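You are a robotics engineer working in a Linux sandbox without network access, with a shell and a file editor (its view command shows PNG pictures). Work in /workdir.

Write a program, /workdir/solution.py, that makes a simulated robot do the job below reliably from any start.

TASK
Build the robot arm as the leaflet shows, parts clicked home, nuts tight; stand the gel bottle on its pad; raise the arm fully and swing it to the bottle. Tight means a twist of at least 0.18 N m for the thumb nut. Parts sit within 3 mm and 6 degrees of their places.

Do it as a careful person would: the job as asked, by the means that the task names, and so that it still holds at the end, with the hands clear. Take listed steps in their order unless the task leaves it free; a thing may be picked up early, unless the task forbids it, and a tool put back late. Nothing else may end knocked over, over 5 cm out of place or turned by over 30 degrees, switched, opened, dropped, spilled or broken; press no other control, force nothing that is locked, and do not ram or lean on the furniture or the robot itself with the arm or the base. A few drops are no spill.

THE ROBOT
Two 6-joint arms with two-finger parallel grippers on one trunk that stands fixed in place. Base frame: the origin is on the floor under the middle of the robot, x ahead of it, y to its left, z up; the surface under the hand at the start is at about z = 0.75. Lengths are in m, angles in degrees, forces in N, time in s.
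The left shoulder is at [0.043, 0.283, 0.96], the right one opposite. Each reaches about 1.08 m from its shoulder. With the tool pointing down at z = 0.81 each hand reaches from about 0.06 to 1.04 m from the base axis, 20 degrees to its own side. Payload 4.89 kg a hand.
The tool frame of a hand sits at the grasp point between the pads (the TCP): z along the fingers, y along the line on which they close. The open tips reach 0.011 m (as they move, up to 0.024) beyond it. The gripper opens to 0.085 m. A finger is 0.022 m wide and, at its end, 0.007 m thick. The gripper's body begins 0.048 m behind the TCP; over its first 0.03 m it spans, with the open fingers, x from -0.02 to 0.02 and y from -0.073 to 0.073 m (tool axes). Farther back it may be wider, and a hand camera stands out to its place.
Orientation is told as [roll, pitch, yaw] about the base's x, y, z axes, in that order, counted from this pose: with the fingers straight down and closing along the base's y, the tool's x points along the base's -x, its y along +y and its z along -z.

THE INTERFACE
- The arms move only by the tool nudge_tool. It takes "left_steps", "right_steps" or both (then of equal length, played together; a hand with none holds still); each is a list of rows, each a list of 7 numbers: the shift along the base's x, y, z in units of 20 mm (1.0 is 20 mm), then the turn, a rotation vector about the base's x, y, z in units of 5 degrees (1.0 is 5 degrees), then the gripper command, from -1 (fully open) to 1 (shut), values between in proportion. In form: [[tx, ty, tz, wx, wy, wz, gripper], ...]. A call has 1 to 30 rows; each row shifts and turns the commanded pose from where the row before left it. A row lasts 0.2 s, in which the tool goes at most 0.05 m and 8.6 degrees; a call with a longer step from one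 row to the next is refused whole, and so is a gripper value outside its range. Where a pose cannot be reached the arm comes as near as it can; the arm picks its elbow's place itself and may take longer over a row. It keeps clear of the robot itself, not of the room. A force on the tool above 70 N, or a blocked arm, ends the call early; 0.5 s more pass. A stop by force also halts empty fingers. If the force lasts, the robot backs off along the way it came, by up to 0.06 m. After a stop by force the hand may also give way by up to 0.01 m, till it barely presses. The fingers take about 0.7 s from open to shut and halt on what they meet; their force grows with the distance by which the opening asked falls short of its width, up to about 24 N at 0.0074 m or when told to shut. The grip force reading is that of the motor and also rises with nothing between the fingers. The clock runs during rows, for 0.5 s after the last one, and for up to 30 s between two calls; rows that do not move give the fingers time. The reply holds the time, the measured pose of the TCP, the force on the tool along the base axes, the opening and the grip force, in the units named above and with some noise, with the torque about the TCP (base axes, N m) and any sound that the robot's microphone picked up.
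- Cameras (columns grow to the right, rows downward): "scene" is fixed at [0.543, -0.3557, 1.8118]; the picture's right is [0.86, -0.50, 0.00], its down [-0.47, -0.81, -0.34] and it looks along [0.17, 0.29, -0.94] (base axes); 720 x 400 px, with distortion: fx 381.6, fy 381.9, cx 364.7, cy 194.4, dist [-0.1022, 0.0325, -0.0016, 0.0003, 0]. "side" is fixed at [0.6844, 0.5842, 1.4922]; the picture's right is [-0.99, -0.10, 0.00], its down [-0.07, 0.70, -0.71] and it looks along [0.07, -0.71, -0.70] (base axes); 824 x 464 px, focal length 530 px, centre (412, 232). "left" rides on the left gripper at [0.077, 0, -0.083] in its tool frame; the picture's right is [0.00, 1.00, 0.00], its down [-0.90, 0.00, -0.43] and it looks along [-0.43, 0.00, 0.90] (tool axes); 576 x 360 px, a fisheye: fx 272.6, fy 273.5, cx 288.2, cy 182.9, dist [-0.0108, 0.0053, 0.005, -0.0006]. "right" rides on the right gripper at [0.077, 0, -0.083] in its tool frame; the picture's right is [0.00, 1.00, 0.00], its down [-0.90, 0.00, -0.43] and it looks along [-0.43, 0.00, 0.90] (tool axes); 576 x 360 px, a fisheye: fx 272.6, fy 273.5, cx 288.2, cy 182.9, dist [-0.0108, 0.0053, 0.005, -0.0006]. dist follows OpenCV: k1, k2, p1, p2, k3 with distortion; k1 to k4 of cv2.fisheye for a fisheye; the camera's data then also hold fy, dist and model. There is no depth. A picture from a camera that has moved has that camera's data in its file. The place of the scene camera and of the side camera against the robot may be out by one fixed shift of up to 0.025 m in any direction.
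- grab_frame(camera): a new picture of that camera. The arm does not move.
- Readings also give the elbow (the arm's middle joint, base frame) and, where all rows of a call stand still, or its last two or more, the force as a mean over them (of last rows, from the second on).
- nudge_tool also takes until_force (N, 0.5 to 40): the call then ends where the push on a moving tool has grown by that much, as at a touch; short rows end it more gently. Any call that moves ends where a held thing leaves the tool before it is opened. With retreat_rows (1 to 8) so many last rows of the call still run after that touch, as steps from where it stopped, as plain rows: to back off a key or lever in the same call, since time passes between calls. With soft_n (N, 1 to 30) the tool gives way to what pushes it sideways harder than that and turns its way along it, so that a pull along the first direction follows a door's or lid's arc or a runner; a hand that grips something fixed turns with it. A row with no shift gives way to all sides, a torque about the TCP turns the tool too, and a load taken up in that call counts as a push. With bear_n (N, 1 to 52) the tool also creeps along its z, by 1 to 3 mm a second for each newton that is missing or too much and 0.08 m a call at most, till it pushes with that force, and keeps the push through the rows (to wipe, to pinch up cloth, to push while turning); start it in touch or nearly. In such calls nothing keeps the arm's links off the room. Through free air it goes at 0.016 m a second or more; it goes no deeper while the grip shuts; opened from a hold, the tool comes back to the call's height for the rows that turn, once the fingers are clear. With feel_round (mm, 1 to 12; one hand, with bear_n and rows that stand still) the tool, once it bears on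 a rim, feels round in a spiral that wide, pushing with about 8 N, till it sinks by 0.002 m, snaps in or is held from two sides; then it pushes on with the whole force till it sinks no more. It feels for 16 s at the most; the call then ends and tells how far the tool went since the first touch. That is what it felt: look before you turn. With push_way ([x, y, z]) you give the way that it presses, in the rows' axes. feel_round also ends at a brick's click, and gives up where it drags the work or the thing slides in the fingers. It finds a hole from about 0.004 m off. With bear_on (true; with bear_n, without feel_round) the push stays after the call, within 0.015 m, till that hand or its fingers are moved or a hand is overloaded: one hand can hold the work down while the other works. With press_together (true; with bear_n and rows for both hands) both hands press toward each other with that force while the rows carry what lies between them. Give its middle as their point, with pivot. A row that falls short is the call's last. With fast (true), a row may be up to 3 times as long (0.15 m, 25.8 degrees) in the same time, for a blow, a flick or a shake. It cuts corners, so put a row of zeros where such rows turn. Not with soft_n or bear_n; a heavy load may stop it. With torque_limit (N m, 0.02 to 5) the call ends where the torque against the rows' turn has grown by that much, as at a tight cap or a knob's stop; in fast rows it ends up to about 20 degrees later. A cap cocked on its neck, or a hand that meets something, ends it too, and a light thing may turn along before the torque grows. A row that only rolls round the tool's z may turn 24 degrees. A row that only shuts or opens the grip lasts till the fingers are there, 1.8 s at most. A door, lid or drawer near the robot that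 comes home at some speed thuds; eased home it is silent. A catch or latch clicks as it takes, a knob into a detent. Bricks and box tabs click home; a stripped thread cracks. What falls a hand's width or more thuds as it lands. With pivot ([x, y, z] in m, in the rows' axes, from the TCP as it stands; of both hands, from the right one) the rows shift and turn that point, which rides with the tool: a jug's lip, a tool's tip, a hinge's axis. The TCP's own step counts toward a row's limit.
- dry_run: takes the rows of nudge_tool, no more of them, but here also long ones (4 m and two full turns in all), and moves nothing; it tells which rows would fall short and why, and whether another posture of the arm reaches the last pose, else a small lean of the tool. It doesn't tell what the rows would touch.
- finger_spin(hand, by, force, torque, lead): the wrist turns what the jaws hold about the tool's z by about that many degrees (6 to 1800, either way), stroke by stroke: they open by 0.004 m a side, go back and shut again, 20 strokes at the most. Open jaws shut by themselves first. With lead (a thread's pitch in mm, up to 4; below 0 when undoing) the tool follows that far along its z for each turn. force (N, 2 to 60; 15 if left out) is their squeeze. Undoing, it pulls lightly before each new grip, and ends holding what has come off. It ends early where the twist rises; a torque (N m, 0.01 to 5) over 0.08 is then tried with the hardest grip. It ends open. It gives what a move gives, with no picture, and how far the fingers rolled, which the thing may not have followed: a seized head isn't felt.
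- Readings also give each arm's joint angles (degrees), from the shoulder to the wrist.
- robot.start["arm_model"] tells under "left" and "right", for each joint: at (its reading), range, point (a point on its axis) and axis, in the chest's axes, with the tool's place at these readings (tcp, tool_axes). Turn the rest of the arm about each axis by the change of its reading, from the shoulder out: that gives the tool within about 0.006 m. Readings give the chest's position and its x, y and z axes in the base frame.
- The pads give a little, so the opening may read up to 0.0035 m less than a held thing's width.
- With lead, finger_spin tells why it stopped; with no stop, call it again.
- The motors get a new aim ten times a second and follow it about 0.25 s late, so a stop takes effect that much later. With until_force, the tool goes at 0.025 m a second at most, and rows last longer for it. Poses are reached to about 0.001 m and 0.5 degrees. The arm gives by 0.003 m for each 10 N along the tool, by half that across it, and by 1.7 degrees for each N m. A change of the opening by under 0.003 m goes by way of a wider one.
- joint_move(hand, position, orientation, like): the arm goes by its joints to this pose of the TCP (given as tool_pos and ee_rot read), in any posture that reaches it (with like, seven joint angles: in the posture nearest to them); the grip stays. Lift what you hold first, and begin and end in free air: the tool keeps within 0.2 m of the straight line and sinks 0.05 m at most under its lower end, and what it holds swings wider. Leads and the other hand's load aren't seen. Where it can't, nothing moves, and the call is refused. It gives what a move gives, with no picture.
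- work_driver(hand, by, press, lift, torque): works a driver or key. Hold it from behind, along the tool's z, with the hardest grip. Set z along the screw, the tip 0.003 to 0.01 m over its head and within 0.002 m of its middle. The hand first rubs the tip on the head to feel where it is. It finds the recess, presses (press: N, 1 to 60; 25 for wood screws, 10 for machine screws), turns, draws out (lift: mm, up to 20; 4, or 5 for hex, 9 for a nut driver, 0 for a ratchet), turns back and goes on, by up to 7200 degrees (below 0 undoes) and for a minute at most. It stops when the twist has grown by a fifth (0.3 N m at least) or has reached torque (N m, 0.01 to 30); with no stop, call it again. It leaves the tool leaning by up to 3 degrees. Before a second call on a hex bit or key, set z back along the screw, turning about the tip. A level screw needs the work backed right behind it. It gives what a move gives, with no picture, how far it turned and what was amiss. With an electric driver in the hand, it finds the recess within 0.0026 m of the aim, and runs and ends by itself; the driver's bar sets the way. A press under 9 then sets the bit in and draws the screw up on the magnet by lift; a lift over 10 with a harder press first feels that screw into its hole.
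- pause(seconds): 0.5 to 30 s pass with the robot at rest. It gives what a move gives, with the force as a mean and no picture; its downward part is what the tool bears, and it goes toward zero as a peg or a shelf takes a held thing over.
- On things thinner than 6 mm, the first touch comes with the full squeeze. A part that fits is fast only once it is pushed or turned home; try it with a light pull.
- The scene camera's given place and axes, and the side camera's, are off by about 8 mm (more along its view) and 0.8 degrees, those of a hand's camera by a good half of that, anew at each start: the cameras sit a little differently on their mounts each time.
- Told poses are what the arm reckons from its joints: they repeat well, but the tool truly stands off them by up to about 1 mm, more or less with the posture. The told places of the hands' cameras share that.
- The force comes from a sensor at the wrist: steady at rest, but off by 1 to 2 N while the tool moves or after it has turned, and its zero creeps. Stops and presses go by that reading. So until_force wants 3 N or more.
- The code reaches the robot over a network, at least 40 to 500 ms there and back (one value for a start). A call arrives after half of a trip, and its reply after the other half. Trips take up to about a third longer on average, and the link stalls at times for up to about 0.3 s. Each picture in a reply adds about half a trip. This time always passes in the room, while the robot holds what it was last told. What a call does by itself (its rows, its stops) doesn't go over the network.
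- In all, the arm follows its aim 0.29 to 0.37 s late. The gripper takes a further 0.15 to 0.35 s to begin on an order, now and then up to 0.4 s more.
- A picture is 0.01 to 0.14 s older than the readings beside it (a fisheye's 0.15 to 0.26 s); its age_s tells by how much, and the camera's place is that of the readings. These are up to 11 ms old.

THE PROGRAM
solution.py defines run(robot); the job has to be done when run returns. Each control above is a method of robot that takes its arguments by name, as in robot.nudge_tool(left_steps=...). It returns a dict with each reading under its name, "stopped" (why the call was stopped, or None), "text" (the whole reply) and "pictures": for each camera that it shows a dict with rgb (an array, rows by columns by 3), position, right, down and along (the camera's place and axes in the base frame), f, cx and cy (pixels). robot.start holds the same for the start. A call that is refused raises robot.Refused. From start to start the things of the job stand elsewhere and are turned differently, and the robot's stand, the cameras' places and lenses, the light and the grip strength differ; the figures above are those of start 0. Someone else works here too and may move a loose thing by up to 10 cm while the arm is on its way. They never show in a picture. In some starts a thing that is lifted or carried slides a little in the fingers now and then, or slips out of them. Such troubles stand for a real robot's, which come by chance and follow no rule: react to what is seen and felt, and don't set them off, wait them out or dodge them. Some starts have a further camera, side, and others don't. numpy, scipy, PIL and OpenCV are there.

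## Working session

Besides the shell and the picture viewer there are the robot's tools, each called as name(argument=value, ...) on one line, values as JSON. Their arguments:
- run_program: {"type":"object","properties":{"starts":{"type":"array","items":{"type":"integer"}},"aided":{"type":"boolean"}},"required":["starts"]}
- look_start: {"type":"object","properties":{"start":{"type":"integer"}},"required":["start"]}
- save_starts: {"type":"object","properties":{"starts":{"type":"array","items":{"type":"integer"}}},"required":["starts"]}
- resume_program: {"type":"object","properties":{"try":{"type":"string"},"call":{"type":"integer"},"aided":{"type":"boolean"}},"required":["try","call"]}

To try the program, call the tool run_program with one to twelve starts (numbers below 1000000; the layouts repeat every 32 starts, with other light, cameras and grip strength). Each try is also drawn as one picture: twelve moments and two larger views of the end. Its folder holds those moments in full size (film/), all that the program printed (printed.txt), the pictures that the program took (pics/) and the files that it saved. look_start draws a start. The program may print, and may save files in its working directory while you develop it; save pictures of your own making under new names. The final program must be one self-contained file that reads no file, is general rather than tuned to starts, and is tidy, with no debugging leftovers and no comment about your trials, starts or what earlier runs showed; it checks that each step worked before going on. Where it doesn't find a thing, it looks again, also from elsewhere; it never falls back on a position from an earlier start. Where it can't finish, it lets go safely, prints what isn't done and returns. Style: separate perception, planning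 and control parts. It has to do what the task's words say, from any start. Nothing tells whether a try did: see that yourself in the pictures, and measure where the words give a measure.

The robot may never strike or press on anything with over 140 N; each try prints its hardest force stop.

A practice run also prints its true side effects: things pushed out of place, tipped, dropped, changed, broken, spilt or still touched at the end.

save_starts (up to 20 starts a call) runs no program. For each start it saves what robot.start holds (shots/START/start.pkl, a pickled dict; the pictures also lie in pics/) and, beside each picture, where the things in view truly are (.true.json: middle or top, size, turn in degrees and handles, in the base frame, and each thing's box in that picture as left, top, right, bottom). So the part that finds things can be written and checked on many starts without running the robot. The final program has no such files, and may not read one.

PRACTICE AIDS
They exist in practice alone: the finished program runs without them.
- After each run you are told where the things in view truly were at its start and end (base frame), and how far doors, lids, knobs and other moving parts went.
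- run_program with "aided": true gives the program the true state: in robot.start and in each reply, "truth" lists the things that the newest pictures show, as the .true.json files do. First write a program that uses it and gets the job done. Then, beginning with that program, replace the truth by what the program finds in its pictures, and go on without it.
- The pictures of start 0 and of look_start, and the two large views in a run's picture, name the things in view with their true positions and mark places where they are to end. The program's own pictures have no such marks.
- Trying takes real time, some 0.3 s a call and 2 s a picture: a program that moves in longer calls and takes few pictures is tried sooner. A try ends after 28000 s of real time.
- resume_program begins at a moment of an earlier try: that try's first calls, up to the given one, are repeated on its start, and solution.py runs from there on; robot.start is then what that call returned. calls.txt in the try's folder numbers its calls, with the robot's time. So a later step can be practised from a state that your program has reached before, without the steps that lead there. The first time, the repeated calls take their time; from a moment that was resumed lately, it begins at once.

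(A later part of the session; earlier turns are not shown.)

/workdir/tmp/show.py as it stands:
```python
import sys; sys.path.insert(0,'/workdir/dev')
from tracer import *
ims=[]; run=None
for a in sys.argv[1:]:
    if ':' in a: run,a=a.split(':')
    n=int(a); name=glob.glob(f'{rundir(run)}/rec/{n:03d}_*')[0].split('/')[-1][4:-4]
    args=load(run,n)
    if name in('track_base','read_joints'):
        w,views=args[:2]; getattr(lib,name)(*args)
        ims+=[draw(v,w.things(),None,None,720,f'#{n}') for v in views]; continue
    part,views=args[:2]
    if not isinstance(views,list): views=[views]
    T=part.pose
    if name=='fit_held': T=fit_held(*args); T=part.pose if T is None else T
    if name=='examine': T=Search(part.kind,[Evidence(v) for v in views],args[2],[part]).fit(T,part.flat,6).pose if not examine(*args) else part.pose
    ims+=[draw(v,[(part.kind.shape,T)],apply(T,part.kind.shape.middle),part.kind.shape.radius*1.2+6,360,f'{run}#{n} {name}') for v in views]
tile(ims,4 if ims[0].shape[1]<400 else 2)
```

```bash
cd /workdir && python tmp/brief.py 029 | cut -c1-260
```

```text
## 029_start35
 #1find []  32s
32 cell #4 t0f m.94 lw18 0/0 c1 <<drop at [734 -21 817]>> <46 Setback: the cell slipped out of the fingers> #9find [] cell [734 -20 781] yaw -91 tilt 0 flat 0.97 
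57 cell #12 t0f m.83 rw18 0/0 c2 touch8 p8:2 SNAP p11:1 p3:1 mis1.4
79 cell #22 t0f m.96 lw18 0/0 c1 touch8 p8:4 SNAP p11:1 p3:1 mis0.9
103 cover #32 t7 m.86 lw32 8/15 c2 SNAP touch2 p8:-0 p3:-0 mis0.7
124 count #42 t0f m.77 rw26 0/1 c1 <<drop at [811 22 867]>> THUD <139 Setback: the counterweight slipped out of the fingers> #47find [] counterweight [810 22 769] yaw -99 tilt 0 flat 0.93 
150 count #49 t0f m.75 rw26 0/0 c1 #52corr NONE <158 Setback: the counterweight has moved>
159 count #54 t0f m0.35 <163 Setback: the counterweight isn't where it was> #56find [] counterweight [873 43 769] yaw 54 tilt 0 flat 0.90 
173 count #58 t0f m.81 rw30 15/15 c2 SNAP touch2 p8:-0 p3:-0 mis0.7
196 motor #68 t0f m.79 rw36 0/0 c2 touch9 SNAP p8:1 p3:1 mis0.9
228 forea
228 0) #77joints True 0.1 0.4 #82 t0f m.80 rw61 0/0 c11 STOP touch4
246 forea
246 0) #86joints True 0.0 0.4 #91 t0f m.97 rw28 0/0 c1 <<drop at [857 -226 881]>> <263 Setback: the forearm slipped out of the fingers> #96find [] forearm [896 -219 782] yaw -168 tilt 1 0.88 6s
273 forea
273 0) #97joints True -0.1 0.5 #102 t0f m.88 rw28 0/0 c6 STOP touch3
291 forea
291 0) #106joints True 10.9 0.1 CLICK
302 forea
302 0) #110joints True 0.5 0.5 #115 t0f m.95 rw28 0/0 c1 touch3 p8:0 p3:0 mis0.6
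327 nut #126 t0f m.72 rw24 0/0 c1 touch13 p8:10 p11FR:4 spinF spinF spinT mis0.5
351 nut #136 t22 m.78 lw24 19/3 c6 STOP touch5
366 nut #141 t0f m.76 rw24 0/1 c1 touch10 p8:4 spinF spinF spinT mis0.7
390 block #151 t0f m.77 rw28 0/0 c1 <<drop at [819 -80 885]>> <403 Setback: the gripper block slipped out of the fingers> #156find [] gripper block [795 -98 785] yaw -1 tilt 128 0.93 4s
413 block #158 t127 m.88 rw58 7/30 c11 STOP touch3
427 block #163 t90f m.69 rw58 60/30 c5 SNAP touch2 p8:-0 p3:-0 mis0.6
448 motor #173 t0f m.72 rw22 0/0 c1 #176corr [0.1 0 0.1 0 0 -1.8] merit 0.78 SNAP touch2 p8:-1 p3:-1 mis1.1
484 jaw #184 t0f m.89 rw70 0/0 c9 STOP touch3
498 jaw #190 t0f m.84 rw13 0/0 c2 <<drop at [717 -421 889]>> THUD <511 Setback: the jaw slipped out of the fingers> #195find [] jaw [751 -449 756] yaw 153 tilt 0 flat 0.96 3s
521 jaw #198 t0f m.84 rw13 15/15 c3 SNAP touch2 p8:-0 p3:-0 mis0.8
542 jaw #208 t0f m.84 rw13 0/0 c2 SNAP touch2 p8:0 p3:0 mis0.4
563 bottl #218 t0f m.62 rw25 0/0 c0 <<topple at [791 -471 873]>> <576 Setback: the gel bottle slipped out of the fingers> #223find [] gel bottle [836 -454 761] yaw -39 tilt 90 flat 0.63 3s
586 bottl #225 t90 m.69 rw36 18/75 c20 STOP #228corr [1.6 -0.4 -0.2 0.7 -0.5 1.6] merit 0.78 touch3
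600 bottl #230 t0f m.67 moved2.1 rw25 0/0 c0 touch2 mis2.0
625 24.0) #239joints True 0.1 -0.2 CLICK
637 24.0) #243joints True 25.1 23.3 <642 The arm is built, raised and swung.> <642 END t=2072 cpu=246 mem=484>
## 029_start50
 #1find []  36s
32 cell #4 t0f m.82 rw18 0/0 c1 touch7 SNAP p8:2 p3:2 mis1.1
53 cell #14 t0f m.83 rw18 0/0 c1 touch8 SNAP p8:2 p3:2 mis2.9 mis1.5
78 cover #26 t0f m.86 lw32 15/15 c2 SNAP touch2 p8:-0 p3:-0 mis0.7
101 count #36 t0f m.78 rw30 0/1 c1 touch2 SNAP p8:-1 p3:-1 mis1.6
124 motor #46 t0f m.79 rw36 0/0 c0 touch8 SNAP p8:0 p3:0 mis0.4
157 forea
157 0) #55joints True 0.0 0.3 #60 t0f m.95 rw28 0/0 c1 touch3 p8:1 p3:1 mis0.6
182 nut #71 t0f m.84 rw24 0/0 c1 touch8 p8:6 spinF spinF spinT mis0.4
204 nut #81 t0f m.79 rw24 0/0 c1 touch13 p8:6 spinF spinF spinT mis0.8
226 block #91 t0f m.73 rw58 15/15 c3 SNAP p8:-1 p3:-1 mis0.6
247 motor #101 t0f m.73 rw22 15/15 c2 touch9 SNAP p8:1 p3:1 mis0.4
287 jaw #112 t0f m.84 rw13 0/0 c2 SNAP p8:-1 p3:-1 mis0.5
308 jaw #122 t0f m.83 rw13 0/0 c2 SNAP p8:-0 p3:-0 mis1.3
329 bottl #132 t0f m.69 rw25 0/0 c0 touch1 mis0.9
356 24.0) #141joints True 0.2 0.6 CLICK
368 24.0) #145joints True 25.1 23.1 <373 The arm is built, raised and swung.> <373 END t=1327 cpu=118 mem=478>
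## 029_start52
 #1find []  33s
32 cell #4 t0f m.99 moved2.2 rw18 0/0 c1 touch8 p8:3 SNAP p11:2 p3:2 mis1.5
54 cell #14 t0f m.04 #15GONE ['counterweight']  #17find [] counterweight [686 -133 770] yaw 67 tilt 5 0.87  rw18 0/0 c1 touch7 SNAP p8:1 p3:1 mis1.9
83 cover #26 t0f m.85 moved2.1 rw32 30/30 c3 SNAP touch3 p8:1 p3:1 mis1.2
104 count #36 t0f m.92 rw26 0/0 c1 SNAP touch2 p8:0 p3:0 mis0.6
125 motor #46 t0f m.88 rw36 0/0 c1 SNAP touch3 p8:1 p3:1 mis1.3
159 forea
159 0) #55joints True -0.1 -0.2 #60 t0f m.94 rw28 0/0 c2 touch3 p8:0 p3:0 mis1.1
184 nut #71 t0f m.75 moved2.1 rw24 0/0 c1 touch8 p8:6 spinF spinF spinT mis0.3
206 nut #81 t0f m.87 rw24 0/0 c1 touch7 p8:5 spinF spinF spinT mis0.6
228 block #91 t0f m.75 rw28 15/15 c2 SNAP p8:-0 p3:-0 mis1.0
249 motor #101 t0f m.80 rw22 0/0 c1 SNAP touch2 p8:-0 p3:-0 mis0.9
280 jaw #112 t0f m.92 rw13 0/0 c2 touch7 SNAP p8:-2 p3:-2 mis0.5
301 jaw #122 t0f m.91 rw70 0/0 c8 STOP touch4
315 jaw #127 t0f m.88 rw13 0/0 c2 SNAP touch2 p8:0 p3:0 mis0.2
336 bottl #137 t0f m.73 rw25 0/0 c0 touch2 mis1.4
364 24.0) #146joints True 0.2 0.6 CLICK
377 24.0) #150joints True 24.8 23.2 <382 The arm is built, raised and swung.> <382 END t=1330 cpu=133 mem=470>
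## 029_start54
 #1find []  38s
32 cell #4 t0f m.00 rw18 0/0 c1 touch8 SNAP p8:2 p3:2 mis3.1 mis1.8
57 cell #16 t0f m.95 rw18 0/0 c1 touch7 SNAP p8:1 p3:1 mis2.0
78 cover #26 t0f m.85 lw32 0/0 c1 touch19 p8:16 p11FR:1 SNAP p14FR:0 p3:0 mis1.2
103 count #36 t0f m.92 lw30 0/1 c1 touch7 p8:-0 SNAP p11:-1 p3:-1 mis1.1
125 motor #46 t0f m.90 lw36 15/15 c4 touch8 SNAP p8:0 p3:0 mis0.5
158 forea
158 0) #55joints True -0.0 0.0 #60 t4 m.91 rw28 4/0 c2 touch4 p8:1 p3:1 mis3.9 mis0.7
188 nut #73 t0f m.81 rw24 0/0 c1 touch14 p8:6 spinF spinF spinT mis0.3
210 nut #83 t22 m.86 lw24 19/3 c7 STOP touch4
225 nut #88 t0f m.80 rw24 0/0 c1 touch8 p8:6 spinF spinF spinT mis0.5
249 block #98 t0f m.84 rw28 0/0 c1 SNAP touch2 p8:-0 p3:0 mis0.8
270 motor #108 t0f m.74 rw22 0/0 c1 SNAP touch3 p8:1 p3:1 mis1.2
305 jaw #119 t0f m.80 rw13 0/0 c2 SNAP touch3 p8:1 p3:1 mis2.6 mis0.6
330 jaw #131 t0f m0.38 <334 Setback: the jaw isn't where it was> #133find [] jaw [785 295 756] yaw -43 tilt 0 flat 0.95 
344 jaw #135 t0f m.83 lw13 0/0 c6 STOP touch4
359 jaw #140 t0f m.84 rw13 0/0 c2 SNAP p8:-1 p3:-1 mis0.4
382 bottl #150 t0f m.75 rw25 0/0 c0 touch2 mis1.9
409 24.0) #159joints True 0.0 -0.0 CLICK
421 24.0) #163joints True 24.9 23.7 <426 The arm is built, raised and swung.> <426 END t=1434 cpu=135 mem=477>
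## 029_start55
 #1find []  48s
32 cell #4 t0f m.86 lw18 0/0 c1 touch7 p8:2 SNAP p11:0 p3:0 mis0.7
57 cell #14 t0f m.84 rw64 0/0 c6 STOP touch5
73 cell #19 t0f m.88 moved2.6 rw18 0/0 c1 touch8 SNAP p8:1 p3:1 mis1.5
94 cover #29 t0f m.80 rw32 0/0 c1 SNAP touch2 p8:0 p3:0 mis1.3
115 count #39 t20 m.78 lw26 20/0 c5 STOP touch4
130 count #44 t0f m.84 rw30 0/1 c1 #47corr [-0.4 0.3 0 0 0 1.6] merit 0.92 touch3 SNAP p8:-0 p3:-0 mis1.3
153 motor #54 t0f m.72 lw36 0/0 c1 touch9 p8:7 SNAP p11FR:0 p3:0 mis0.8
191 forea
191 0) #63joints True -0.3 0.2 #68 t0 m.89 rw28 0/0 c2 touch4 p8:2 p3:2 mis1.0
217 nut #79 t0f m.68 rw24 0/0 c1 #83held [0.1 0.5 -0.4 0 -0.1 0] merit 0.20 touch8 p8:6 spinF spinF spinT mis0.4
239 nut #89 t0f m.76 rw24 0/0 c2 touch8 p8:6 spinF spinF spinT mis0.9
261 block #99 t0f m.70 rw28 0/0 c1 SNAP touch2 p8:0 p3:0 mis1.3
282 motor #109 t0f m.66 rw22 0/0 c1 SNAP touch4 p8:2 p3:2 mis1.2
326 jaw #120 t0f m.91 rw13 0/0 c3 SNAP touch2 p8:-0 p3:-0 mis0.5
347 jaw #130 t0f m.86 rw13 0/0 c2 SNAP touch2 p8:-0 p3:-0 mis0.4
372 bottl #140 t0f m.66 rw25 0/0 c0 touch2 mis0.3
401 24.0) #149joints True -0.1 -0.0 CLICK
413 24.0) #153joints True 25.0 23.3 <418 The arm is built, raised and swung.> <418 END t=1532 cpu=147 mem=479>
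## 029_start56
 #1find []  38s
32 cell #4 t0f m.95 lw18 0/0 c1 touch15 p8:13 SNAP p11FR:2 p3:1 mis0.6
55 cell #14 t0f m.99 #15GONE ['thumb nut']  #17find [] thumb nut [648 119 767] yaw -172 tilt 0 flat 0.83  rw18 0/0 c1 touch8 p8:2 SNAP p11:1 p3:1 mis0.7
91 cover #26 t0f m.82 rw32 0/0 c1 SNAP touch3 p8:1 p3:1 mis2.3
112 count #36 t0f m.94 rw30 0/1 c1 SNAP touch1 p8:-1 p3:-1 mis0.6
138 motor #46 t0f m.82 rw36 0/0 c1 SNAP touch3 p8:1 p3:1 mis1.3
173 forea
173 0) #55joints True -0.1 -0.3 #60 t0f m.91 rw28 0/0 c1 touch4 p8:2 p3:2 mis0.4
198 nut #71 t0f m.82 rw24 0/0 c1 touch12 p8:7 spinF spinF spinT mis0.8
220 nut #81 t0f m.83 rw24 0/0 c1 #85held [0.3 0.5 -0.2 0 -0.1 0] merit 0.38 touch8 p8:6 spinF spinF spinT mis0.4
242 block #91 t22 m.84 rw58 7/15 c5 touch8 SNAP p8:-0 p3:-0 mis0.3
264 motor #101 t0f m.78 rw22 0/0 c1 touch8 #105held NONE <289 Setback: the wrist motor doesn't sit in the fingers as it should> touch26
304 motor #107 t109 m.90 moved11.4 lw22 4/15 c9 STOP touch4
320 motor #112 t90f m.80 rw22 60/30 c4 touch10 SNAP p8:0 p3:0 mis0.3
343 jaw #123 t0f m.87 rw13 0/0 c2 SNAP p8:-1 p3:-1 mis0.3
364 jaw #133 t90f m.89 lw70 45/45 c13 STOP touch4
381 jaw #138 t0f m.88 rw13 0/0 c2 touch7 SNAP p8:-1 p3:-1 mis1.9
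404 bottl #148 t0f m.68 rw25 0/0 c0 touch2 mis1.1
427 24.0) #157joints True 0.1 0.1 CLICK
439 24.0) #161joints True 24.9 23.9 <444 The arm is built, raised and swung.> <444 END t=1628 cpu=163 mem=485>
```

```bash
cd /workdir && awk '$1>=264 && $1<=322' runs/029_start56/log.txt | cut -c1-200; OMP_NUM_THREADS=1 python tmp/show.py 029_start56:101 104 105 107
```

```text
264 #98 track_base True [0.2 -0.1 0 0] joints 0.2 0.1 
264 #99 misfit 0.3 
264 === wrist motor t=1101 clock=1078
264 #100 plan_transfer right w22 lean 0/0 cost 0.7 slack 118/189 seat [48 37 80] 
268 #101 examine True wrist motor [741 9 779] yaw -105 tilt 0 flat moved 0.5 merit 0.78 
268 #102 vanished [] 
268 #103 plan_transfer right w22 lean 0/0 cost 0.7 slack 118/189 seat [48 37 80] 
270 #104 correction [-0.4 0.7 0 0 0 0.8] merit 0.73 
272    feel False [0.1 0.2 -0.4 0.2 0.1 0.1] F [0 -0.4 0.3]
273    grip 22.0
286    carried gap 16.8
287    feel True [0.2 0.2 8.5 0.7 0.1 0] F [-0.1 0.6 0.5]
289 #105 fit_held NONE 
289 SAY Setback: the wrist motor doesn't sit in the fingers as it should
299    carried gap 16.8
301    feel True [-0.2 0 25.6 0 0.1 0.2] F [0.8 -0.4 0.8]
304 === wrist motor t=1190 clock=1184
304 #106 plan_transfer right w22 lean 0/0 cost 0.9 slack 118/189 seat [48 37 80] 
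308 #107 examine True wrist motor [738 0 773] yaw 76 tilt 109 moved 11.4 merit 0.90 
308 #108 vanished [] 
308 #109 plan_transfer left w22 lean 4/15 cost 8.8 slack 122/237 STOP [735 128 774] 
312 #110 correction [0.5 -0.4 0.4 0.2 0.1 -0.9] merit 0.94 
314    feel False [0.2 0.3 0.1 -0.2 -0.2 0.1] F [1.4 -0.1 -0.4]
315    grip 22.0
317    carried gap 22.0
318    feel True [0.2 0.9 4 0 -0.1 -0.2] F [-0.5 -0.2 0.9]
320 === wrist motor t=1234 clock=1237
320 #111 plan_transfer right w22 lean 60/30 cost 4.3 slack 52/148 seat [48 37 80] 
```

View /workdir/tmp/a.png

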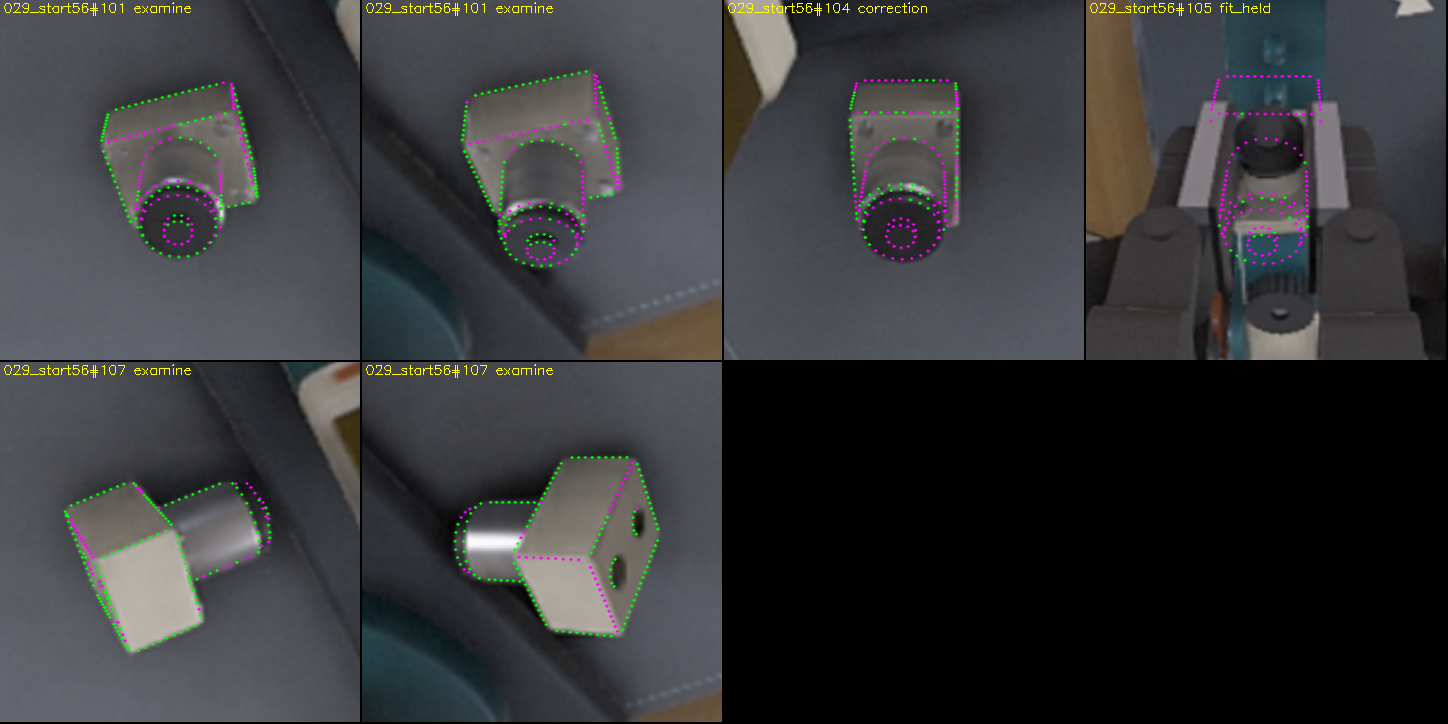

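run_program(starts=[58,61,62,60,36,37])

```text
start 58: the program ran to its end; ended at 1252 s after 368 calls; force stops 0; side effects: none; picture: runs/030_start58/film.png
truly, at the start (base frame, m): arm base middle [0.818, -0.296, 0.796], turned -88.0 degrees; teal forearm middle [0.689, -0.628, 0.76], turned -80.0 degrees; hand gel bottle middle [0.833, -0.561, 0.794], turned -144.0 degrees; blue cell middle [0.623, -0.168, 0.769], turned -3.0 degrees; blue cell middle [0.8, 0.138, 0.759], turned -88.0 degrees; battery cover middle [0.875, -0.008, 0.773], turned -88.0 degrees; orange shoulder motor middle [0.634, -0.209, 0.797], turned 97.0 degrees; brass counterweight middle [0.699, 0.054, 0.769], turned 165.0 degrees; thumb nut middle [0.792, -0.074, 0.767], turned 59.0 degrees; thumb nut middle [0.646, -0.119, 0.767], turned 1.0 degrees; cream wrist motor middle [0.652, 0.107, 0.769], turned 171.0 degrees; orange gripper block middle [0.732, -0.073, 0.77], turned -88.0 degrees; jaw middle [0.618, -0.003, 0.766], turned 105.0 degrees; jaw middle [0.685, -0.176, 0.766], turned -88.0 degrees
truly, at the end (base frame, m): arm base middle [0.818, -0.295, 0.796], turned -88.0 degrees; teal forearm middle [0.814, -0.29, 0.888], turned -111.0 degrees; hand gel bottle middle [0.758, -0.425, 0.816], turned 91.0 degrees; blue cell middle [0.752, -0.255, 0.786], turned -88.0 degrees; blue cell middle [0.749, -0.181, 0.785], turned -88.0 degrees; battery cover middle [0.75, -0.218, 0.786], turned -88.0 degrees; orange shoulder motor middle [0.889, -0.209, 0.82], turned 68.0 degrees; brass counterweight middle [0.868, -0.153, 0.818], turned -111.0 degrees; thumb nut middle [0.82, -0.275, 0.89], turned -18.0 degrees; thumb nut middle [0.837, -0.231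, 0.868], turned -109.0 degrees; cream wrist motor middle [0.808, -0.303, 0.918], turned 69.0 degrees; orange gripper block middle [0.793, -0.342, 0.928], turned -111.0 degrees; jaw middle [0.767, -0.348, 0.945], turned -112.0 degrees; jaw middle [0.808, -0.364, 0.945], turned -112.0 degrees; blue press top middle [0.758, -0.425, 0.872], turned to 0.0 degrees (shut 0.0, open 20.0); gel bottle cap middle [0.758, -0.425, 0.858], turned 91.0 degrees
truly, parts that move: blue press top turns from 0 (shut) to 20 (open) degrees: 0 at the start, 0 to 0 on the way, 0 at the end; upper arm turns from 0 (shut) to 25 (open) degrees: -0 at the start, -0 to 25 on the way, 24.9 at the end; arm turntable turns from 0 (shut) to 24 (open) degrees: 0 at the start, 0 to 23.6 on the way, 23.6 at the end
368 The arm is built, raised and swung.

start 61: the program ran to its end; ended at 1323 s after 408 calls; force stops 0; side effects: none; picture: runs/030_start61/film.png
truly, at the start (base frame, m): arm base middle [0.67, -0.19, 0.796], turned -90.0 degrees; teal forearm middle [0.517, -0.258, 0.777], turned -90.0 degrees; hand gel bottle middle [0.674, -0.448, 0.794], turned -83.0 degrees; blue cell middle [0.615, 0.229, 0.759], turned -79.0 degrees; blue cell middle [0.517, 0.113, 0.769], turned -90.0 degrees; battery cover middle [0.777, 0.148, 0.773], turned 14.0 degrees; orange shoulder motor middle [0.571, 0.243, 0.763], turned -18.0 degrees; brass counterweight middle [0.495, -0.102, 0.769], turned 74.0 degrees; thumb nut middle [0.67, 0.23, 0.757], turned 56.0 degrees; thumb nut middle [0.511, 0.212, 0.757], turned -147.0 degrees; cream wrist motor middle [0.555, 0.155, 0.779], turned -54.0 degrees; orange gripper block middle [0.584, 0.011, 0.77], turned 100.0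 degrees; jaw middle [0.497, -0.026, 0.766], turned -106.0 degrees; jaw middle [0.587, 0.084, 0.766], turned 56.0 degrees; blue press top middle [0.674, -0.448, 0.85], turned to 0.0 degrees (shut 0.0, open 20.0); gel bottle cap middle [0.674, -0.448, 0.836], turned -83.0 degrees
truly, at the end (base frame, m): arm base middle [0.67, -0.19, 0.796], turned -90.0 degrees; teal forearm middle [0.665, -0.185, 0.888], turned -114.0 degrees; hand gel bottle middle [0.605, -0.318, 0.816], turned -93.0 degrees; blue cell middle [0.605, -0.073, 0.785], turned -90.0 degrees; blue cell middle [0.605, -0.147, 0.785], turned -90.0 degrees; battery cover middle [0.605, -0.11, 0.786], turned -90.0 degrees; orange shoulder motor middle [0.744, -0.106, 0.82], turned -114.0 degrees; brass counterweight middle [0.725, -0.05, 0.818], turned 66.0 degrees; thumb nut middle [0.691, -0.126, 0.868], turned -32.0 degrees; thumb nut middle [0.672, -0.169, 0.89], turned 89.0 degrees; cream wrist motor middle [0.659, -0.198, 0.918], turned 66.0 degrees; orange gripper block middle [0.642, -0.237, 0.927], turned 66.0 degrees; jaw middle [0.616, -0.241, 0.944], turned -114.0 degrees; jaw middle [0.657, -0.26, 0.944], turned -114.0 degrees; blue press top middle [0.605, -0.318, 0.872], turned to 0.0 degrees (shut 0.0, open 20.0); gel bottle cap middle [0.605, -0.318, 0.858], turned -93.0 degrees
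truly, parts that move: blue press top turns from 0 (shut) to 20 (open) degrees: 0 at the start, 0 to 0 on the way, 0 at the end; upper arm turns from 0 (shut) to 25 (open) degrees: -0 at the start, -0 to 25 on the way, 24.7 at the end; battery tester lid turns from 0 (shut) to 125 (open) degrees: -0 at the start, -0 to -0 on the way, -0 at the end; battery charger lid turns from 0 (shut) to 125 (open) degrees: -0 at the start, -0 to -0 on the way, -0 at the end; arm turntable turns from 0 (shut) to 24 (open) degrees: 0 at the start, 0 to 24 on the way, 24 at the end
408 The arm is built, raised and swung.

start 62: the program ran to its end; ended at 1530 s after 471 calls; force stops 0; side effects: none; picture: runs/030_start62/film.png
truly, at the start (base frame, m): arm base middle [0.77, -0.24, 0.796], turned -90.0 degrees; teal forearm middle [0.617, -0.308, 0.777], turned -90.0 degrees; hand gel bottle middle [0.727, -0.596, 0.794], turned -82.0 degrees; blue cell middle [0.72, 0.192, 0.759], turned 95.0 degrees; blue cell middle [0.577, -0.017, 0.769], turned 17.0 degrees; battery cover middle [0.866, 0.001, 0.773], turned -28.0 degrees; orange shoulder motor middle [0.772, 0.192, 0.787], turned -172.0 degrees; brass counterweight middle [0.775, 0.097, 0.769], turned -178.0 degrees; thumb nut middle [0.648, -0.034, 0.767], turned 24.0 degrees; thumb nut middle [0.645, -0.12, 0.767], turned -129.0 degrees; cream wrist motor middle [0.695, -0.036, 0.779], turned -31.0 degrees; orange gripper block middle [0.649, 0.161, 0.76], turned 101.0 degrees; jaw middle [0.549, -0.089, 0.756], turned 79.0 degrees; jaw middle [0.555, 0.092, 0.756], turned 81.0 degrees; blue press top middle [0.727, -0.596, 0.85], turned to 0.0 degrees (shut 0.0, open 20.0); gel bottle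 cap middle [0.727, -0.596, 0.836], turned -82.0 degrees
truly, at the end (base frame, m): arm base middle [0.77, -0.24, 0.796], turned -90.0 degrees; teal forearm middle [0.766, -0.235, 0.888], turned -113.0 degrees; hand gel bottle middle [0.705, -0.368, 0.816], turned -74.0 degrees; blue cell middle [0.705, -0.123, 0.785], turned -90.0 degrees; blue cell middle [0.705, -0.197, 0.785], turned -90.0 degrees; battery cover middle [0.705, -0.16, 0.786], turned -90.0 degrees; orange shoulder motor middle [0.844, -0.156, 0.82], turned -114.0 degrees; brass counterweight middle [0.825, -0.1, 0.818], turned -114.0 degrees; thumb nut middle [0.772, -0.219, 0.89], turned -59.0 degrees; thumb nut middle [0.791, -0.176, 0.868], turned 178.0 degrees; cream wrist motor middle [0.76, -0.249, 0.917], turned -114.0 degrees; orange gripper block middle [0.744, -0.287, 0.927], turned -113.0 degrees; jaw middle [0.759, -0.31, 0.944], turned -113.0 degrees; jaw middle [0.718, -0.292, 0.944], turned -113.0 degrees; blue press top middle [0.705, -0.368, 0.872], turned to 0.0 degrees (shut 0.0, open 20.0); gel bottle cap middle [0.705, -0.368, 0.858], turned -74.0 degrees
truly, parts that move: blue press top turns from 0 (shut) to 20 (open) degrees: 0 at the start, 0 to 0 on the way, 0 at the end; upper arm turns from 0 (shut) to 25 (open) degrees: -0 at the start, -0 to 25 on the way, 24.7 at the end; arm turntable turns from 0 (shut) to 24 (open) degrees: 0 at the start, 0 to 24 on the way, 24 at the end
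147 Setback: the shoulder motor slipped out of the fingers
366 Setback: the jaw slipped out of the fingers
471 The arm is built, raised and swung.

start 60: the program ran to its end; ended at 1520 s after 481 calls; force stops 0; side effects: none; picture: runs/030_start60/film.png
truly, at the start (base frame, m): arm base middle [0.82, -0.09, 0.796], turned -90.0 degrees; teal forearm middle [0.659, -0.383, 0.76], turned -116.0 degrees; hand gel bottle middle [0.787, -0.367, 0.794], turned -49.0 degrees; blue cell middle [0.625, 0.18, 0.769], turned -77.0 degrees; blue cell middle [0.759, 0.22, 0.769], turned -91.0 degrees; battery cover middle [0.959, 0.185, 0.766], turned -94.0 degrees; orange shoulder motor middle [0.831, 0.195, 0.797], turned -114.0 degrees; brass counterweight middle [0.742, 0.326, 0.759], turned -103.0 degrees; thumb nut middle [0.654, 0.309, 0.757], turned -100.0 degrees; thumb nut middle [0.805, 0.333, 0.757], turned 61.0 degrees; cream wrist motor middle [0.696, 0.041, 0.779], turned -178.0 degrees; orange gripper block middle [0.78, 0.132, 0.77], turned 124.0 degrees; jaw middle [0.72, 0.144, 0.766], turned -89.0 degrees; jaw middle [0.701, 0.302, 0.764], turned -84.0 degrees; rechargeable battery middle [0.887, 0.365, 0.778], turned 58.0 degrees; rechargeable battery middle [0.887, 0.401, 0.778], turned 21.0 degrees
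truly, at the end (base frame, m): arm base middle [0.82, -0.09, 0.796], turned -90.0 degrees; teal forearm middle [0.815, -0.085, 0.886], turned -113.0 degrees; hand gel bottle middle [0.755, -0.218, 0.816], turned 79.0 degrees; blue cell middle [0.755, 0.027, 0.785], turned -90.0 degrees; blue cell middle [0.755, -0.047, 0.786], turned -90.0 degrees; battery cover middle [0.755, -0.01, 0.786], turned 90.0 degrees; orange shoulder motor middle [0.893, -0.006, 0.82], turned -113.0 degrees; brass counterweight middle [0.875, 0.051, 0.819], turned -115.0 degrees; thumb nut middle [0.821, -0.07, 0.889], turned 121.0 degrees; thumb nut middle [0.84, -0.027, 0.867], turned -6.0 degrees; cream wrist motor middle [0.809, -0.099, 0.916], turned -114.0 degrees; orange gripper block middle [0.793, -0.137, 0.925], turned 67.0 degrees; jaw middle [0.766, -0.143, 0.942], turned -113.0 degrees; jaw middle [0.807, -0.161, 0.942], turned -114.0 degrees
truly, parts that move: blue press top turns from 0 (shut) to 20 (open) degrees: 0 at the start, 0 to 0 on the way, 0 at the end; upper arm turns from 0 (shut) to 25 (open) degrees: -0 at the start, -0 to 25 on the way, 24 at the end; arm turntable turns from 0 (shut) to 24 (open) degrees: 0 at the start, 0 to 24 on the way, 24 at the end; test button slides from 0 (shut) to 2 (open) mm: -0 at the start, -0 to -0 on the way, -0 at the end
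65 Setback: the cell has moved
253 Setback: the thumb nut doesn't sit in the fingers as it should
481 The arm is built, raised and swung.

start 36: the program ran to its end; ended at 1287 s after 405 calls; force stops 0; side effects: none; picture: runs/030_start36/film.png
truly, at the start (base frame, m): arm base middle [0.77, -0.24, 0.796], turned -90.0 degrees; teal forearm middle [0.628, -0.41, 0.772], turned -105.0 degrees; hand gel bottle middle [0.752, -0.536, 0.794], turned 62.0 degrees; blue cell middle [0.701, 0.171, 0.764], turned 78.0 degrees; blue cell middle [0.698, 0.027, 0.769], turned -54.0 degrees; battery cover middle [0.889, 0.033, 0.769], turned -86.0 degrees; orange shoulder motor middle [0.582, 0.193, 0.763], turned 25.0 degrees; brass counterweight middle [0.574, -0.014, 0.769], turned 30.0 degrees; thumb nut middle [0.771, 0.176, 0.757], turned -93.0 degrees; thumb nut middle [0.588, -0.136, 0.767], turned 104.0 degrees; cream wrist motor middle [0.622, -0.229, 0.779], turned -25.0 degrees; orange gripper block middle [0.568, 0.078, 0.77], turned -39.0 degrees; jaw middle [0.583, -0.074, 0.766], turned -13.0 degrees; jaw middle [0.8, 0.08, 0.766], turned 164.0 degrees; rechargeable battery middle [0.837, 0.179, 0.778], turned 95.0 degrees; blue press top middle [0.752, -0.536, 0.85], turned to 0.0 degrees (shut 0.0, open 20.0)
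truly, at the end (base frame, m): arm base middle [0.77, -0.24, 0.796], turned -90.0 degrees; teal forearm middle [0.766, -0.235, 0.888], turned -113.0 degrees; hand gel bottle middle [0.706, -0.368, 0.816], turned 77.0 degrees; blue cell middle [0.705, -0.123, 0.785], turned -90.0 degrees; blue cell middle [0.705, -0.197, 0.786], turned -90.0 degrees; battery cover middle [0.705, -0.16, 0.786], turned -90.0 degrees; orange shoulder motor middle [0.843, -0.156, 0.82], turned 66.0 degrees; brass counterweight middle [0.825, -0.099, 0.818], turned 66.0 degrees; thumb nut middle [0.791, -0.176, 0.868], turned -124.0 degrees; thumb nut middle [0.772, -0.219, 0.89], turned 42.0 degrees; cream wrist motor middle [0.76, -0.248, 0.918], turned -114.0 degrees; orange gripper block middle [0.744, -0.286, 0.928], turned -113.0 degrees; jaw middle [0.718, -0.291, 0.945], turned -113.0 degrees; jaw middle [0.759, -0.309, 0.944], turned -113.0 degrees; blue press top middle [0.706, -0.368, 0.872], turned to 0.0 degrees (shut 0.0, open 20.0); gel bottle cap middle [0.706, -0.368, 0.858], turned 77.0 degrees
truly, parts that move: blue press top turns from 0 (shut) to 20 (open) degrees: 0 at the start, 0 to 0 on the way, 0 at the end; upper arm turns from 0 (shut) to 25 (open) degrees: -0 at the start, -0 to 25 on the way, 24.9 at the end; arm turntable turns from 0 (shut) to 24 (open) degrees: 0 at the start, 0 to 24 on the way, 24 at the end; test button slides from 0 (shut) to 2 (open) mm: -0 at the start, -0 to -0 on the way, -0 at the end
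86 Setback: the fingers met something on their way to the battery cover
405 The arm is built, raised and swung.

start 37: the program ran to its end; ended at 1382 s after 444 calls; force stops 0; side effects: none; picture: runs/030_start37/film.png
truly, at the start (base frame, m): arm base middle [0.72, -0.19, 0.796], turned -90.0 degrees; teal forearm middle [0.545, -0.287, 0.774], turned -114.0 degrees; hand gel bottle middle [0.585, -0.528, 0.794], turned -46.0 degrees; blue cell middle [0.61, 0.215, 0.764], turned -104.0 degrees; blue cell middle [0.587, -0.015, 0.769], turned -116.0 degrees; battery cover middle [0.787, 0.095, 0.773], turned -90.0 degrees; orange shoulder motor middle [0.703, 0.082, 0.797], turned -175.0 degrees; brass counterweight middle [0.62, 0.097, 0.769], turned -103.0 degrees; thumb nut middle [0.673, 0.198, 0.761], turned -149.0 degrees; thumb nut middle [0.733, 0.211, 0.757], turned -18.0 degrees; cream wrist motor middle [0.524, 0.059, 0.779], turned -126.0 degrees; orange gripper block middle [0.526, 0.221, 0.76], turned 65.0 degrees; jaw middle [0.501, -0.014, 0.756], turned -79.0 degrees; jaw middle [0.51, -0.155, 0.763], turned -112.0 degrees; blue press top middle [0.585, -0.528, 0.85], turned to 0.0 degrees (shut 0.0, open 20.0); upper arm middle [0.757, -0.124, 0.82], turned to -0.0 degrees (shut 0.0, open 25.0)
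truly, at the end (base frame, m): arm base middle [0.72, -0.19, 0.796], turned -90.0 degrees; teal forearm middle [0.716, -0.185, 0.888], turned -113.0 degrees; hand gel bottle middle [0.655, -0.318, 0.816], turned -99.0 degrees; blue cell middle [0.655, -0.147, 0.786], turned -90.0 degrees; blue cell middle [0.655, -0.073, 0.785], turned -90.0 degrees; battery cover middle [0.655, -0.11, 0.786], turned -90.0 degrees; orange shoulder motor middle [0.793, -0.106, 0.82], turned 66.0 degrees; brass counterweight middle [0.775, -0.05, 0.818], turned -114.0 degrees; thumb nut middle [0.722, -0.17, 0.89], turned 69.0 degrees; thumb nut middle [0.741, -0.126, 0.868], turned 163.0 degrees; cream wrist motor middle [0.71, -0.199, 0.917], turned -113.0 degrees; orange gripper block middle [0.694, -0.237, 0.927], turned 67.0 degrees; jaw middle [0.709, -0.26, 0.944], turned -113.0 degrees; jaw middle [0.668, -0.242, 0.944], turned -113.0 degrees; blue press top middle [0.655, -0.318, 0.872], turned to 0.0 degrees (shut 0.0, open 20.0); gel bottle cap middle [0.655, -0.318, 0.858], turned -99.0 degrees
truly, parts that move: blue press top turns from 0 (shut) to 20 (open) degrees: 0 at the start, 0 to 0 on the way, 0 at the end; upper arm turns from 0 (shut) to 25 (open) degrees: -0 at the start, -0 to 25 on the way, 24.7 at the end; battery tester lid turns from 0 (shut) to 125 (open) degrees: -0 at the start, -0 to -0 on the way, -0 at the end; test button slides from 0 (shut) to 2 (open) mm: -0 at the start, -0 to -0 on the way, -0 at the end; arm turntable turns from 0 (shut) to 24 (open) degrees: 0 at the start, 0 to 24 on the way, 24 at the end
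112 Setback: the counterweight slipped out of the fingers
188 Setback: the forearm slipped out of the fingers
444 The arm is built, raised and swung.
```

```bash
cd /workdir && python tmp/brief.py 030 | cut -c1-260
```

```text
## 030_start36
 #1find []  49s
32 cell #4 t0f m.91 rw18 0/0 c1 touch8 SNAP p8:2 p3:2 mis1.5
53 cell #14 t9 m.93 lw18 9/0 c2 touch14 p8:8 SNAP p11FR:1 p3:1 mis1.0
77 cover #24 t28 m.84 lw32 64/60 c15 STOP touch6 <86 Setback: the fingers met something on their way to the battery cover>
87 cover #29 t27 m.81 lw32 33/30 c11 STOP touch7
101 cover #34 t0f m.76 rw32 0/0 c0 SNAP touch2 p8:0 p3:0 mis0.6
124 count #44 t0f m.82 rw30 0/0 c0 touch8 SNAP p8:-1 p3:-1 mis0.5
145 motor #54 t90f m.82 lw36 30/60 c7 STOP touch3
161 motor #59 t0f m.83 rw36 0/0 c0 touch9 SNAP p8:1 p3:1 mis1.9
192 forea
192 0) #68joints True -0.1 0.5 #73 t8 m.97 rw28 8/0 c2 touch3 p8:1 p3:1 mis1.2
217 nut #84 t0f m.58 rw24 0/0 c1 #88held [0.2 0.3 -0.2 0 -0.3 0] merit 0.26 touch9 p8:7 spinF spinF spinT mis1.0
239 nut #94 t0f m.84 lw24 0/0 c5 STOP touch3
255 nut #99 t0f m.81 rw24 0/0 c1 touch13 p8:7 spinF spinF spinT mis0.5
279 block #109 t18 m.87 moved2.1 rw28 18/0 c3 SNAP touch2 p8:-0 p3:-0 mis0.7
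300 motor #119 t0f m.77 rw22 0/0 c1 #122corr [0.3 0.1 0 0 0 1.9] merit 0.73 SNAP touch3 p8:1 p3:1 mis1.4
321 jaw #130 t0f m.86 rw13 0/0 c2 SNAP touch3 p8:0 p3:0 mis0.5
342 jaw #140 t0f m.84 rw13 0/0 c3 SNAP touch2 p8:0 p3:0 mis1.4
363 bottl #150 t0f m.76 rw25 0/0 c0 touch3 mis1.0
388 24.0) #159joints True 0.1 -0.3 CLICK
400 24.0) #163joints True 25.2 23.3 <405 The arm is built, raised and swung.> <405 END t=1392 cpu=171 mem=485>
## 030_start37
 #1find []  34s
32 cell #4 t0f m.90 rw18 0/0 c1 touch8 p8:3 SNAP p11:1 p3:1 mis1.7
54 cell #14 t10 m.93 lw18 10/0 c2 touch6 SNAP p8:0 p3:0 mis1.0
77 cover #24 t0f m.81 rw32 0/0 c0 SNAP touch2 p8:0 p3:0 mis1.5
100 count #34 t0f m.76 lw30 0/1 c1 THUD <112 Setback: the counterweight slipped out of the fingers> #39find [] counterweight [666 46 769] yaw 83 tilt 0 flat 0.75 
123 count #41 t0f m.79 rw30 0/0 c1 SNAP touch2 p8:-0 p3:-0 mis0.5
144 motor #51 t0f m.72 rw36 0/0 c0 #54corr [-0.3 -0.2 0.2 0 0 2] merit 0.84 touch9 SNAP p8:0 p3:0 mis0.9
174 forea
174 0) #60joints True -0.2 0.0 #65 t16 m.86 rw28 16/0 c3 <188 Setback: the forearm slipped out of the fingers> #70find [] forearm [545 -287 773] yaw -115 tilt 17 0.76 7s
198 forea
198 0) #71joints True -0.1 -0.0 #76 t15 m.87 rw28 15/0 c3 touch3 p8:1 p3:1 mis0.6
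223 nut #87 t0f m.76 lw24 0/0 c2 touch8 p8:6 spinF spinF spinT mis0.2
246 nut #97 t50 m.74 lw24 47/3 c7 STOP touch2
261 nut #102 t0f m.79 rw24 0/0 c1 touch6 p8:4 spinF spinF spinT mis0.5
285 block #112 t0f m.70 rw28 0/0 c2 SNAP touch2 p8:-0 p3:-0 mis2.3
306 motor #122 t0f m.77 rw22 0/0 c1 touch7 SNAP p8:-2 p3:-2 mis0.6
343 jaw #133 t20 m.88 rw13 20/0 c4 SNAP touch3 p8:1 p3:1 mis1.4
364 jaw #143 t90f m.83 rw70 45/45 c13 STOP #146corr [-0.2 0.5 0.1 0 0 -2] merit 0.91 touch4
379 jaw #148 t0f m.88 rw13 0/0 c2 touch7 SNAP p8:-1 p3:-1 mis1.7
400 bottl #158 t0f m.61 rw25 0/0 c0 mis1.7
427 24.0) #167joints True 0.2 0.1 CLICK
439 24.0) #171joints True 25.0 23.2 <444 The arm is built, raised and swung.> <444 END t=1488 cpu=175 mem=475>
## 030_start58
 #1find []  53s
32 cell #4 t0f m.93 rw18 15/15 c2 touch7 SNAP p8:1 p3:1 mis0.8
53 cell #14 t0f m.91 rw64 0/0 c6 STOP touch4
67 cell #19 t0f m.98 rw18 0/0 c1 touch8 SNAP p8:3 p3:3 mis1.8
89 cover #29 t0f m.82 rw32 15/15 c2 touch18 p8:10 SNAP p11FR:0 p3:0 mis1.2
111 count #39 t0f m.77 rw30 0/1 c1 touch2 SNAP p8:-1 p3:-1 mis1.6
136 motor #49 t0f m.90 rw36 0/0 c0 SNAP touch3 p8:1 p3:1 mis1.3
168 forea
168 0) #58joints True -0.2 -0.0 #63 t0f m.01 rw28 0/0 c1 touch3 p8:0 p3:1 mis0.8
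193 nut #74 t0f m.70 rw24 0/0 c1 touch8 p8:6 spinF spinF spinT mis0.3
215 nut #84 t0f m.70 rw24 0/0 c1 #88held [0.1 0 -0.6 0 -0.5 0] merit 0.32 touch8 p8:6 spinF spinF spinT mis0.6
237 block #94 t0f m.89 rw28 0/0 c1 SNAP touch3 p8:1 p3:1 mis1.4
258 motor #104 t0f m.60 rw22 0/0 c2 SNAP touch2 p8:0 p3:0 mis0.9
282 jaw #115 t0f m.92 rw13 0/0 c2 SNAP touch2 p8:0 p3:0 mis0.3
303 jaw #125 t0f m.85 rw13 0/0 c2 touch7 SNAP p8:-1 p3:-1 mis1.6
324 bottl #135 t0f m.69 rw25 0/0 c0 touch2 mis0.6
351 24.0) #144joints True -0.1 0.0 CLICK
363 24.0) #148joints True 25.0 23.4 <368 The arm is built, raised and swung.> <368 END t=1389 cpu=148 mem=501>
## 030_start60
 #1find []  40s
32 cell #4 t0f m.96 lw18 0/0 c1 touch7 SNAP p8:1 p3:1 mis5.8 mis1.8
58 cell #16 t0f m.87 lw18 0/0 c1 #19corr NONE <65 Setback: the cell has moved>
66 cell #21 t0f m.91 moved31.5 lw18 0/0 c1 touch7 SNAP p8:1 p3:1 mis1.4
87 cover #31 t90f m.90 lw27 30/60 c12 STOP touch2
118 cover #36 t90f m.82 moved2.3 rw32 75/15 c3 SNAP touch2 p8:0 p3:0 mis1.1
140 count #46 t0f m.69 lw26 0/1 c1 touch8 SNAP p8:-0 p3:-0 mis0.7
162 motor #56 t0f m.85 lw36 15/15 c3 touch8 p8:1 SNAP p11:0 p3:0 mis0.2
193 forea
193 0) #65joints True -0.3 0.6 #70 t0f m.98 rw28 0/0 c1 touch8 p8:4 p11:2 p3:2 mis0.6
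221 nut #81 t0f m.83 lw24 0/0 c5 STOP touch3
238 nut #87 t0f m.71 moved2.7 rw24 0/0 c1 #91held NONE <253 Setback: the thumb nut doesn't sit in the fingers as it should>
259 nut #94 t0f m.75 rw24 0/0 c1 touch8 p8:6 spinF spinF spinT mis0.4
281 nut #104 t0f m.77 lw24 0/0 c6 STOP touch3
297 nut #109 t0f m.71 rw24 0/0 c1 touch8 p8:6 spinF spinF spinT mis0.7
321 block #119 t0f m.86 moved2.4 rw28 0/0 c2 SNAP touch1 p8:-1 p3:-1 mis1.1
342 motor #129 t0f m.65 rw22 0/0 c1 #132corr [0.1 0.2 0 0 0 3.2] merit 0.65 SNAP p8:-1 p3:-1 mis1.4
373 jaw #140 t0f m.87 rw13 0/0 c2 SNAP touch1 p8:-1 p3:-1 mis1.2
394 jaw #150 t12 m.92 rw13 33/45 c8 #153corr [-1.7 -0.5 0 -0.7 -0.3 1] merit 0.72 SNAP touch2 p8:0 p3:0 mis0.4
418 bottl #160 t0f m.69 rw25 0/0 c0 touch2 mis1.0
445 24.0) #169joints True -0.0 -0.2 CLICK
461 24.0) #173joints True 22.9 23.6
476 24.0) #177joints True 24.3 23.7 <481 The arm is built, raised and swung.> <481 END t=1709 cpu=168 mem=477>
## 030_start61
 #1find []  39s
32 cell #4 t0f m.99 lw18 0/0 c2 touch7 SNAP p8:1 p3:1 mis0.8
54 cell #14 t0f m.99 #15GONE ['wrist motor']  #17find [] wrist motor [641 145 779] yaw 138 tilt 0 flat 0.89 2s rw18 0/0 c1 #21base True [-2.1 -0.9 0.1 0] joints -0.8 -0.9 touch10 p8:6 SNAP p11FR:2 p3:2 mis1.6
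90 cover #26 t7 m.89 lw32 7/0 c2 SNAP touch2 p8:0 p3:0 mis0.5
113 count #36 t0f m.68 rw30 0/1 c0 touch7 SNAP p8:-1 p3:-1 mis0.7
135 motor #46 t90f m.80 lw36 45/45 c7 STOP touch3
161 motor #51 t0f m.92 rw36 0/0 c0 SNAP touch3 p8:1 p3:1 mis0.8
192 forea
192 0) #60joints True -0.3 -0.1 #65 t0 m.92 rw28 0/0 c2 #70base True [-1.7 -1.3 0.4 0.2] joints -0.3 -0.2 touch4 p8:2 p3:2 mis0.8
220 nut #76 t0f m.80 lw24 0/0 c1 #81base True [1.8 0.7 -0.5 -0.1] joints -0.7 -0.3 touch9 p8:7 spinF spinF spinT mis0.5
244 nut #86 t0f m.83 rw24 0/0 c1 #91base True [-1.6 -0.7 0.4 0.1] joints 0.2 -0.1 touch8 p8:6 spinF spinF spinT mis0.3
268 block #96 t0f m.85 rw58 0/0 c2 SNAP touch2 p8:0 p3:0 mis0.6
289 motor #106 t0f m.79 rw22 0/0 c1 SNAP touch2 p8:0 p3:0 mis1.0
325 jaw #117 t0f m.88 rw13 0/0 c2 SNAP touch3 p8:1 p3:1 mis2.1
346 jaw #127 t0f m.81 rw13 0/0 c2 SNAP touch2 p8:-0 p3:-0 mis0.2
367 bottl #137 t0f m.54 rw25 0/0 c0 touch2 mis1.3
391 24.0) #146joints True 0.2 -0.4 CLICK
403 24.0) #150joints True 25.0 23.7 <408 The arm is built, raised and swung.> <408 END t=1424 cpu=135 mem=484>
## 030_start62
 #1find []  42s
32 cell #4 t0f m.88 rw18 0/0 c1 touch14 p8:7 SNAP p11FR:1 p3:1 mis0.9
54 cell #14 t0f m.94 lw18 45/45 c7 touch9 p8:6 SNAP p11:1 p3:1 mis1.0
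78 cover #24 t0f m.76 rw32 0/0 c2 SNAP touch2 p8:0 p3:0 mis0.5
101 count #34 t0f m.84 rw30 0/0 c1 touch2 SNAP p8:-1 p3:-1 mis0.9
126 motor #44 t0f m.75 rw36 15/15 c3 <147 Setback: the shoulder motor slipped out of the fingers> #49find [] shoulder motor [772 9 773] yaw 58 tilt 90 flat 0.88 
157 motor #51 t90f m.81 rw36 30/60 c7 STOP touch4
173 motor #56 t0f m.80 rw36 0/0 c0 #59corr [0 0.2 0.2 0 0 1.6] merit 0.76 SNAP touch2 p8:0 p3:0 mis1.3
211 forea
211 0) #65joints True 0.0 -0.1 #70 t0 m.81 rw28 0/0 c2 touch3 p8:0 p3:1 mis0.7
236 nut #81 t0f m.72 rw24 0/0 c1 touch6 p8:4 spinF spinF spinT mis0.4
258 nut #91 t0f m.70 rw24 0/0 c1 #95held [0.5 0.2 -0.4 0 -0.2 0] merit 0.26 touch7 p8:5 spinF spinF spinT mis0.9
280 block #101 t0f m.74 rw58 0/0 c3 SNAP p8:-2 p3:-2 mis0.9
301 motor #111 t0f m.73 rw22 0/0 c1 SNAP touch3 p8:1 p3:1 mis2.0
334 jaw #122 t0f m.92 rw13 0/0 c3 SNAP touch2 p8:0 p3:0 mis0.3
355 jaw #132 t90f m.84 rw70 45/45 c13 STOP #135corr [0.5 0.5 0 0 0 2.6] merit 0.90 <366 Setback: the jaw slipped out of the fingers> #137find [] jaw [721 -365 778] yaw -175 tilt 90 flat 0.59 5s
376 jaw #139 t90f m.45 rw13 0/0 c17 STOP #142corr [-2 0.7 0 0 0 0.5] merit 0.64 touch3
391 jaw #144 t90f m.84 moved20.8 rw70 45/45 c13 STOP touch5
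406 jaw #149 t0f m.86 rw13 0/0 c2 touch7 SNAP p8:-1 p3:-1 mis0.8
427 bottl #159 t0f m.72 rw25 0/0 c0 touch3 mis1.7
454 24.0) #168joints True 0.2 0.5 CLICK
466 24.0) #172joints True 25.0 23.2 <471 The arm is built, raised and swung.> <471 END t=1711 cpu=206 mem=483>
```

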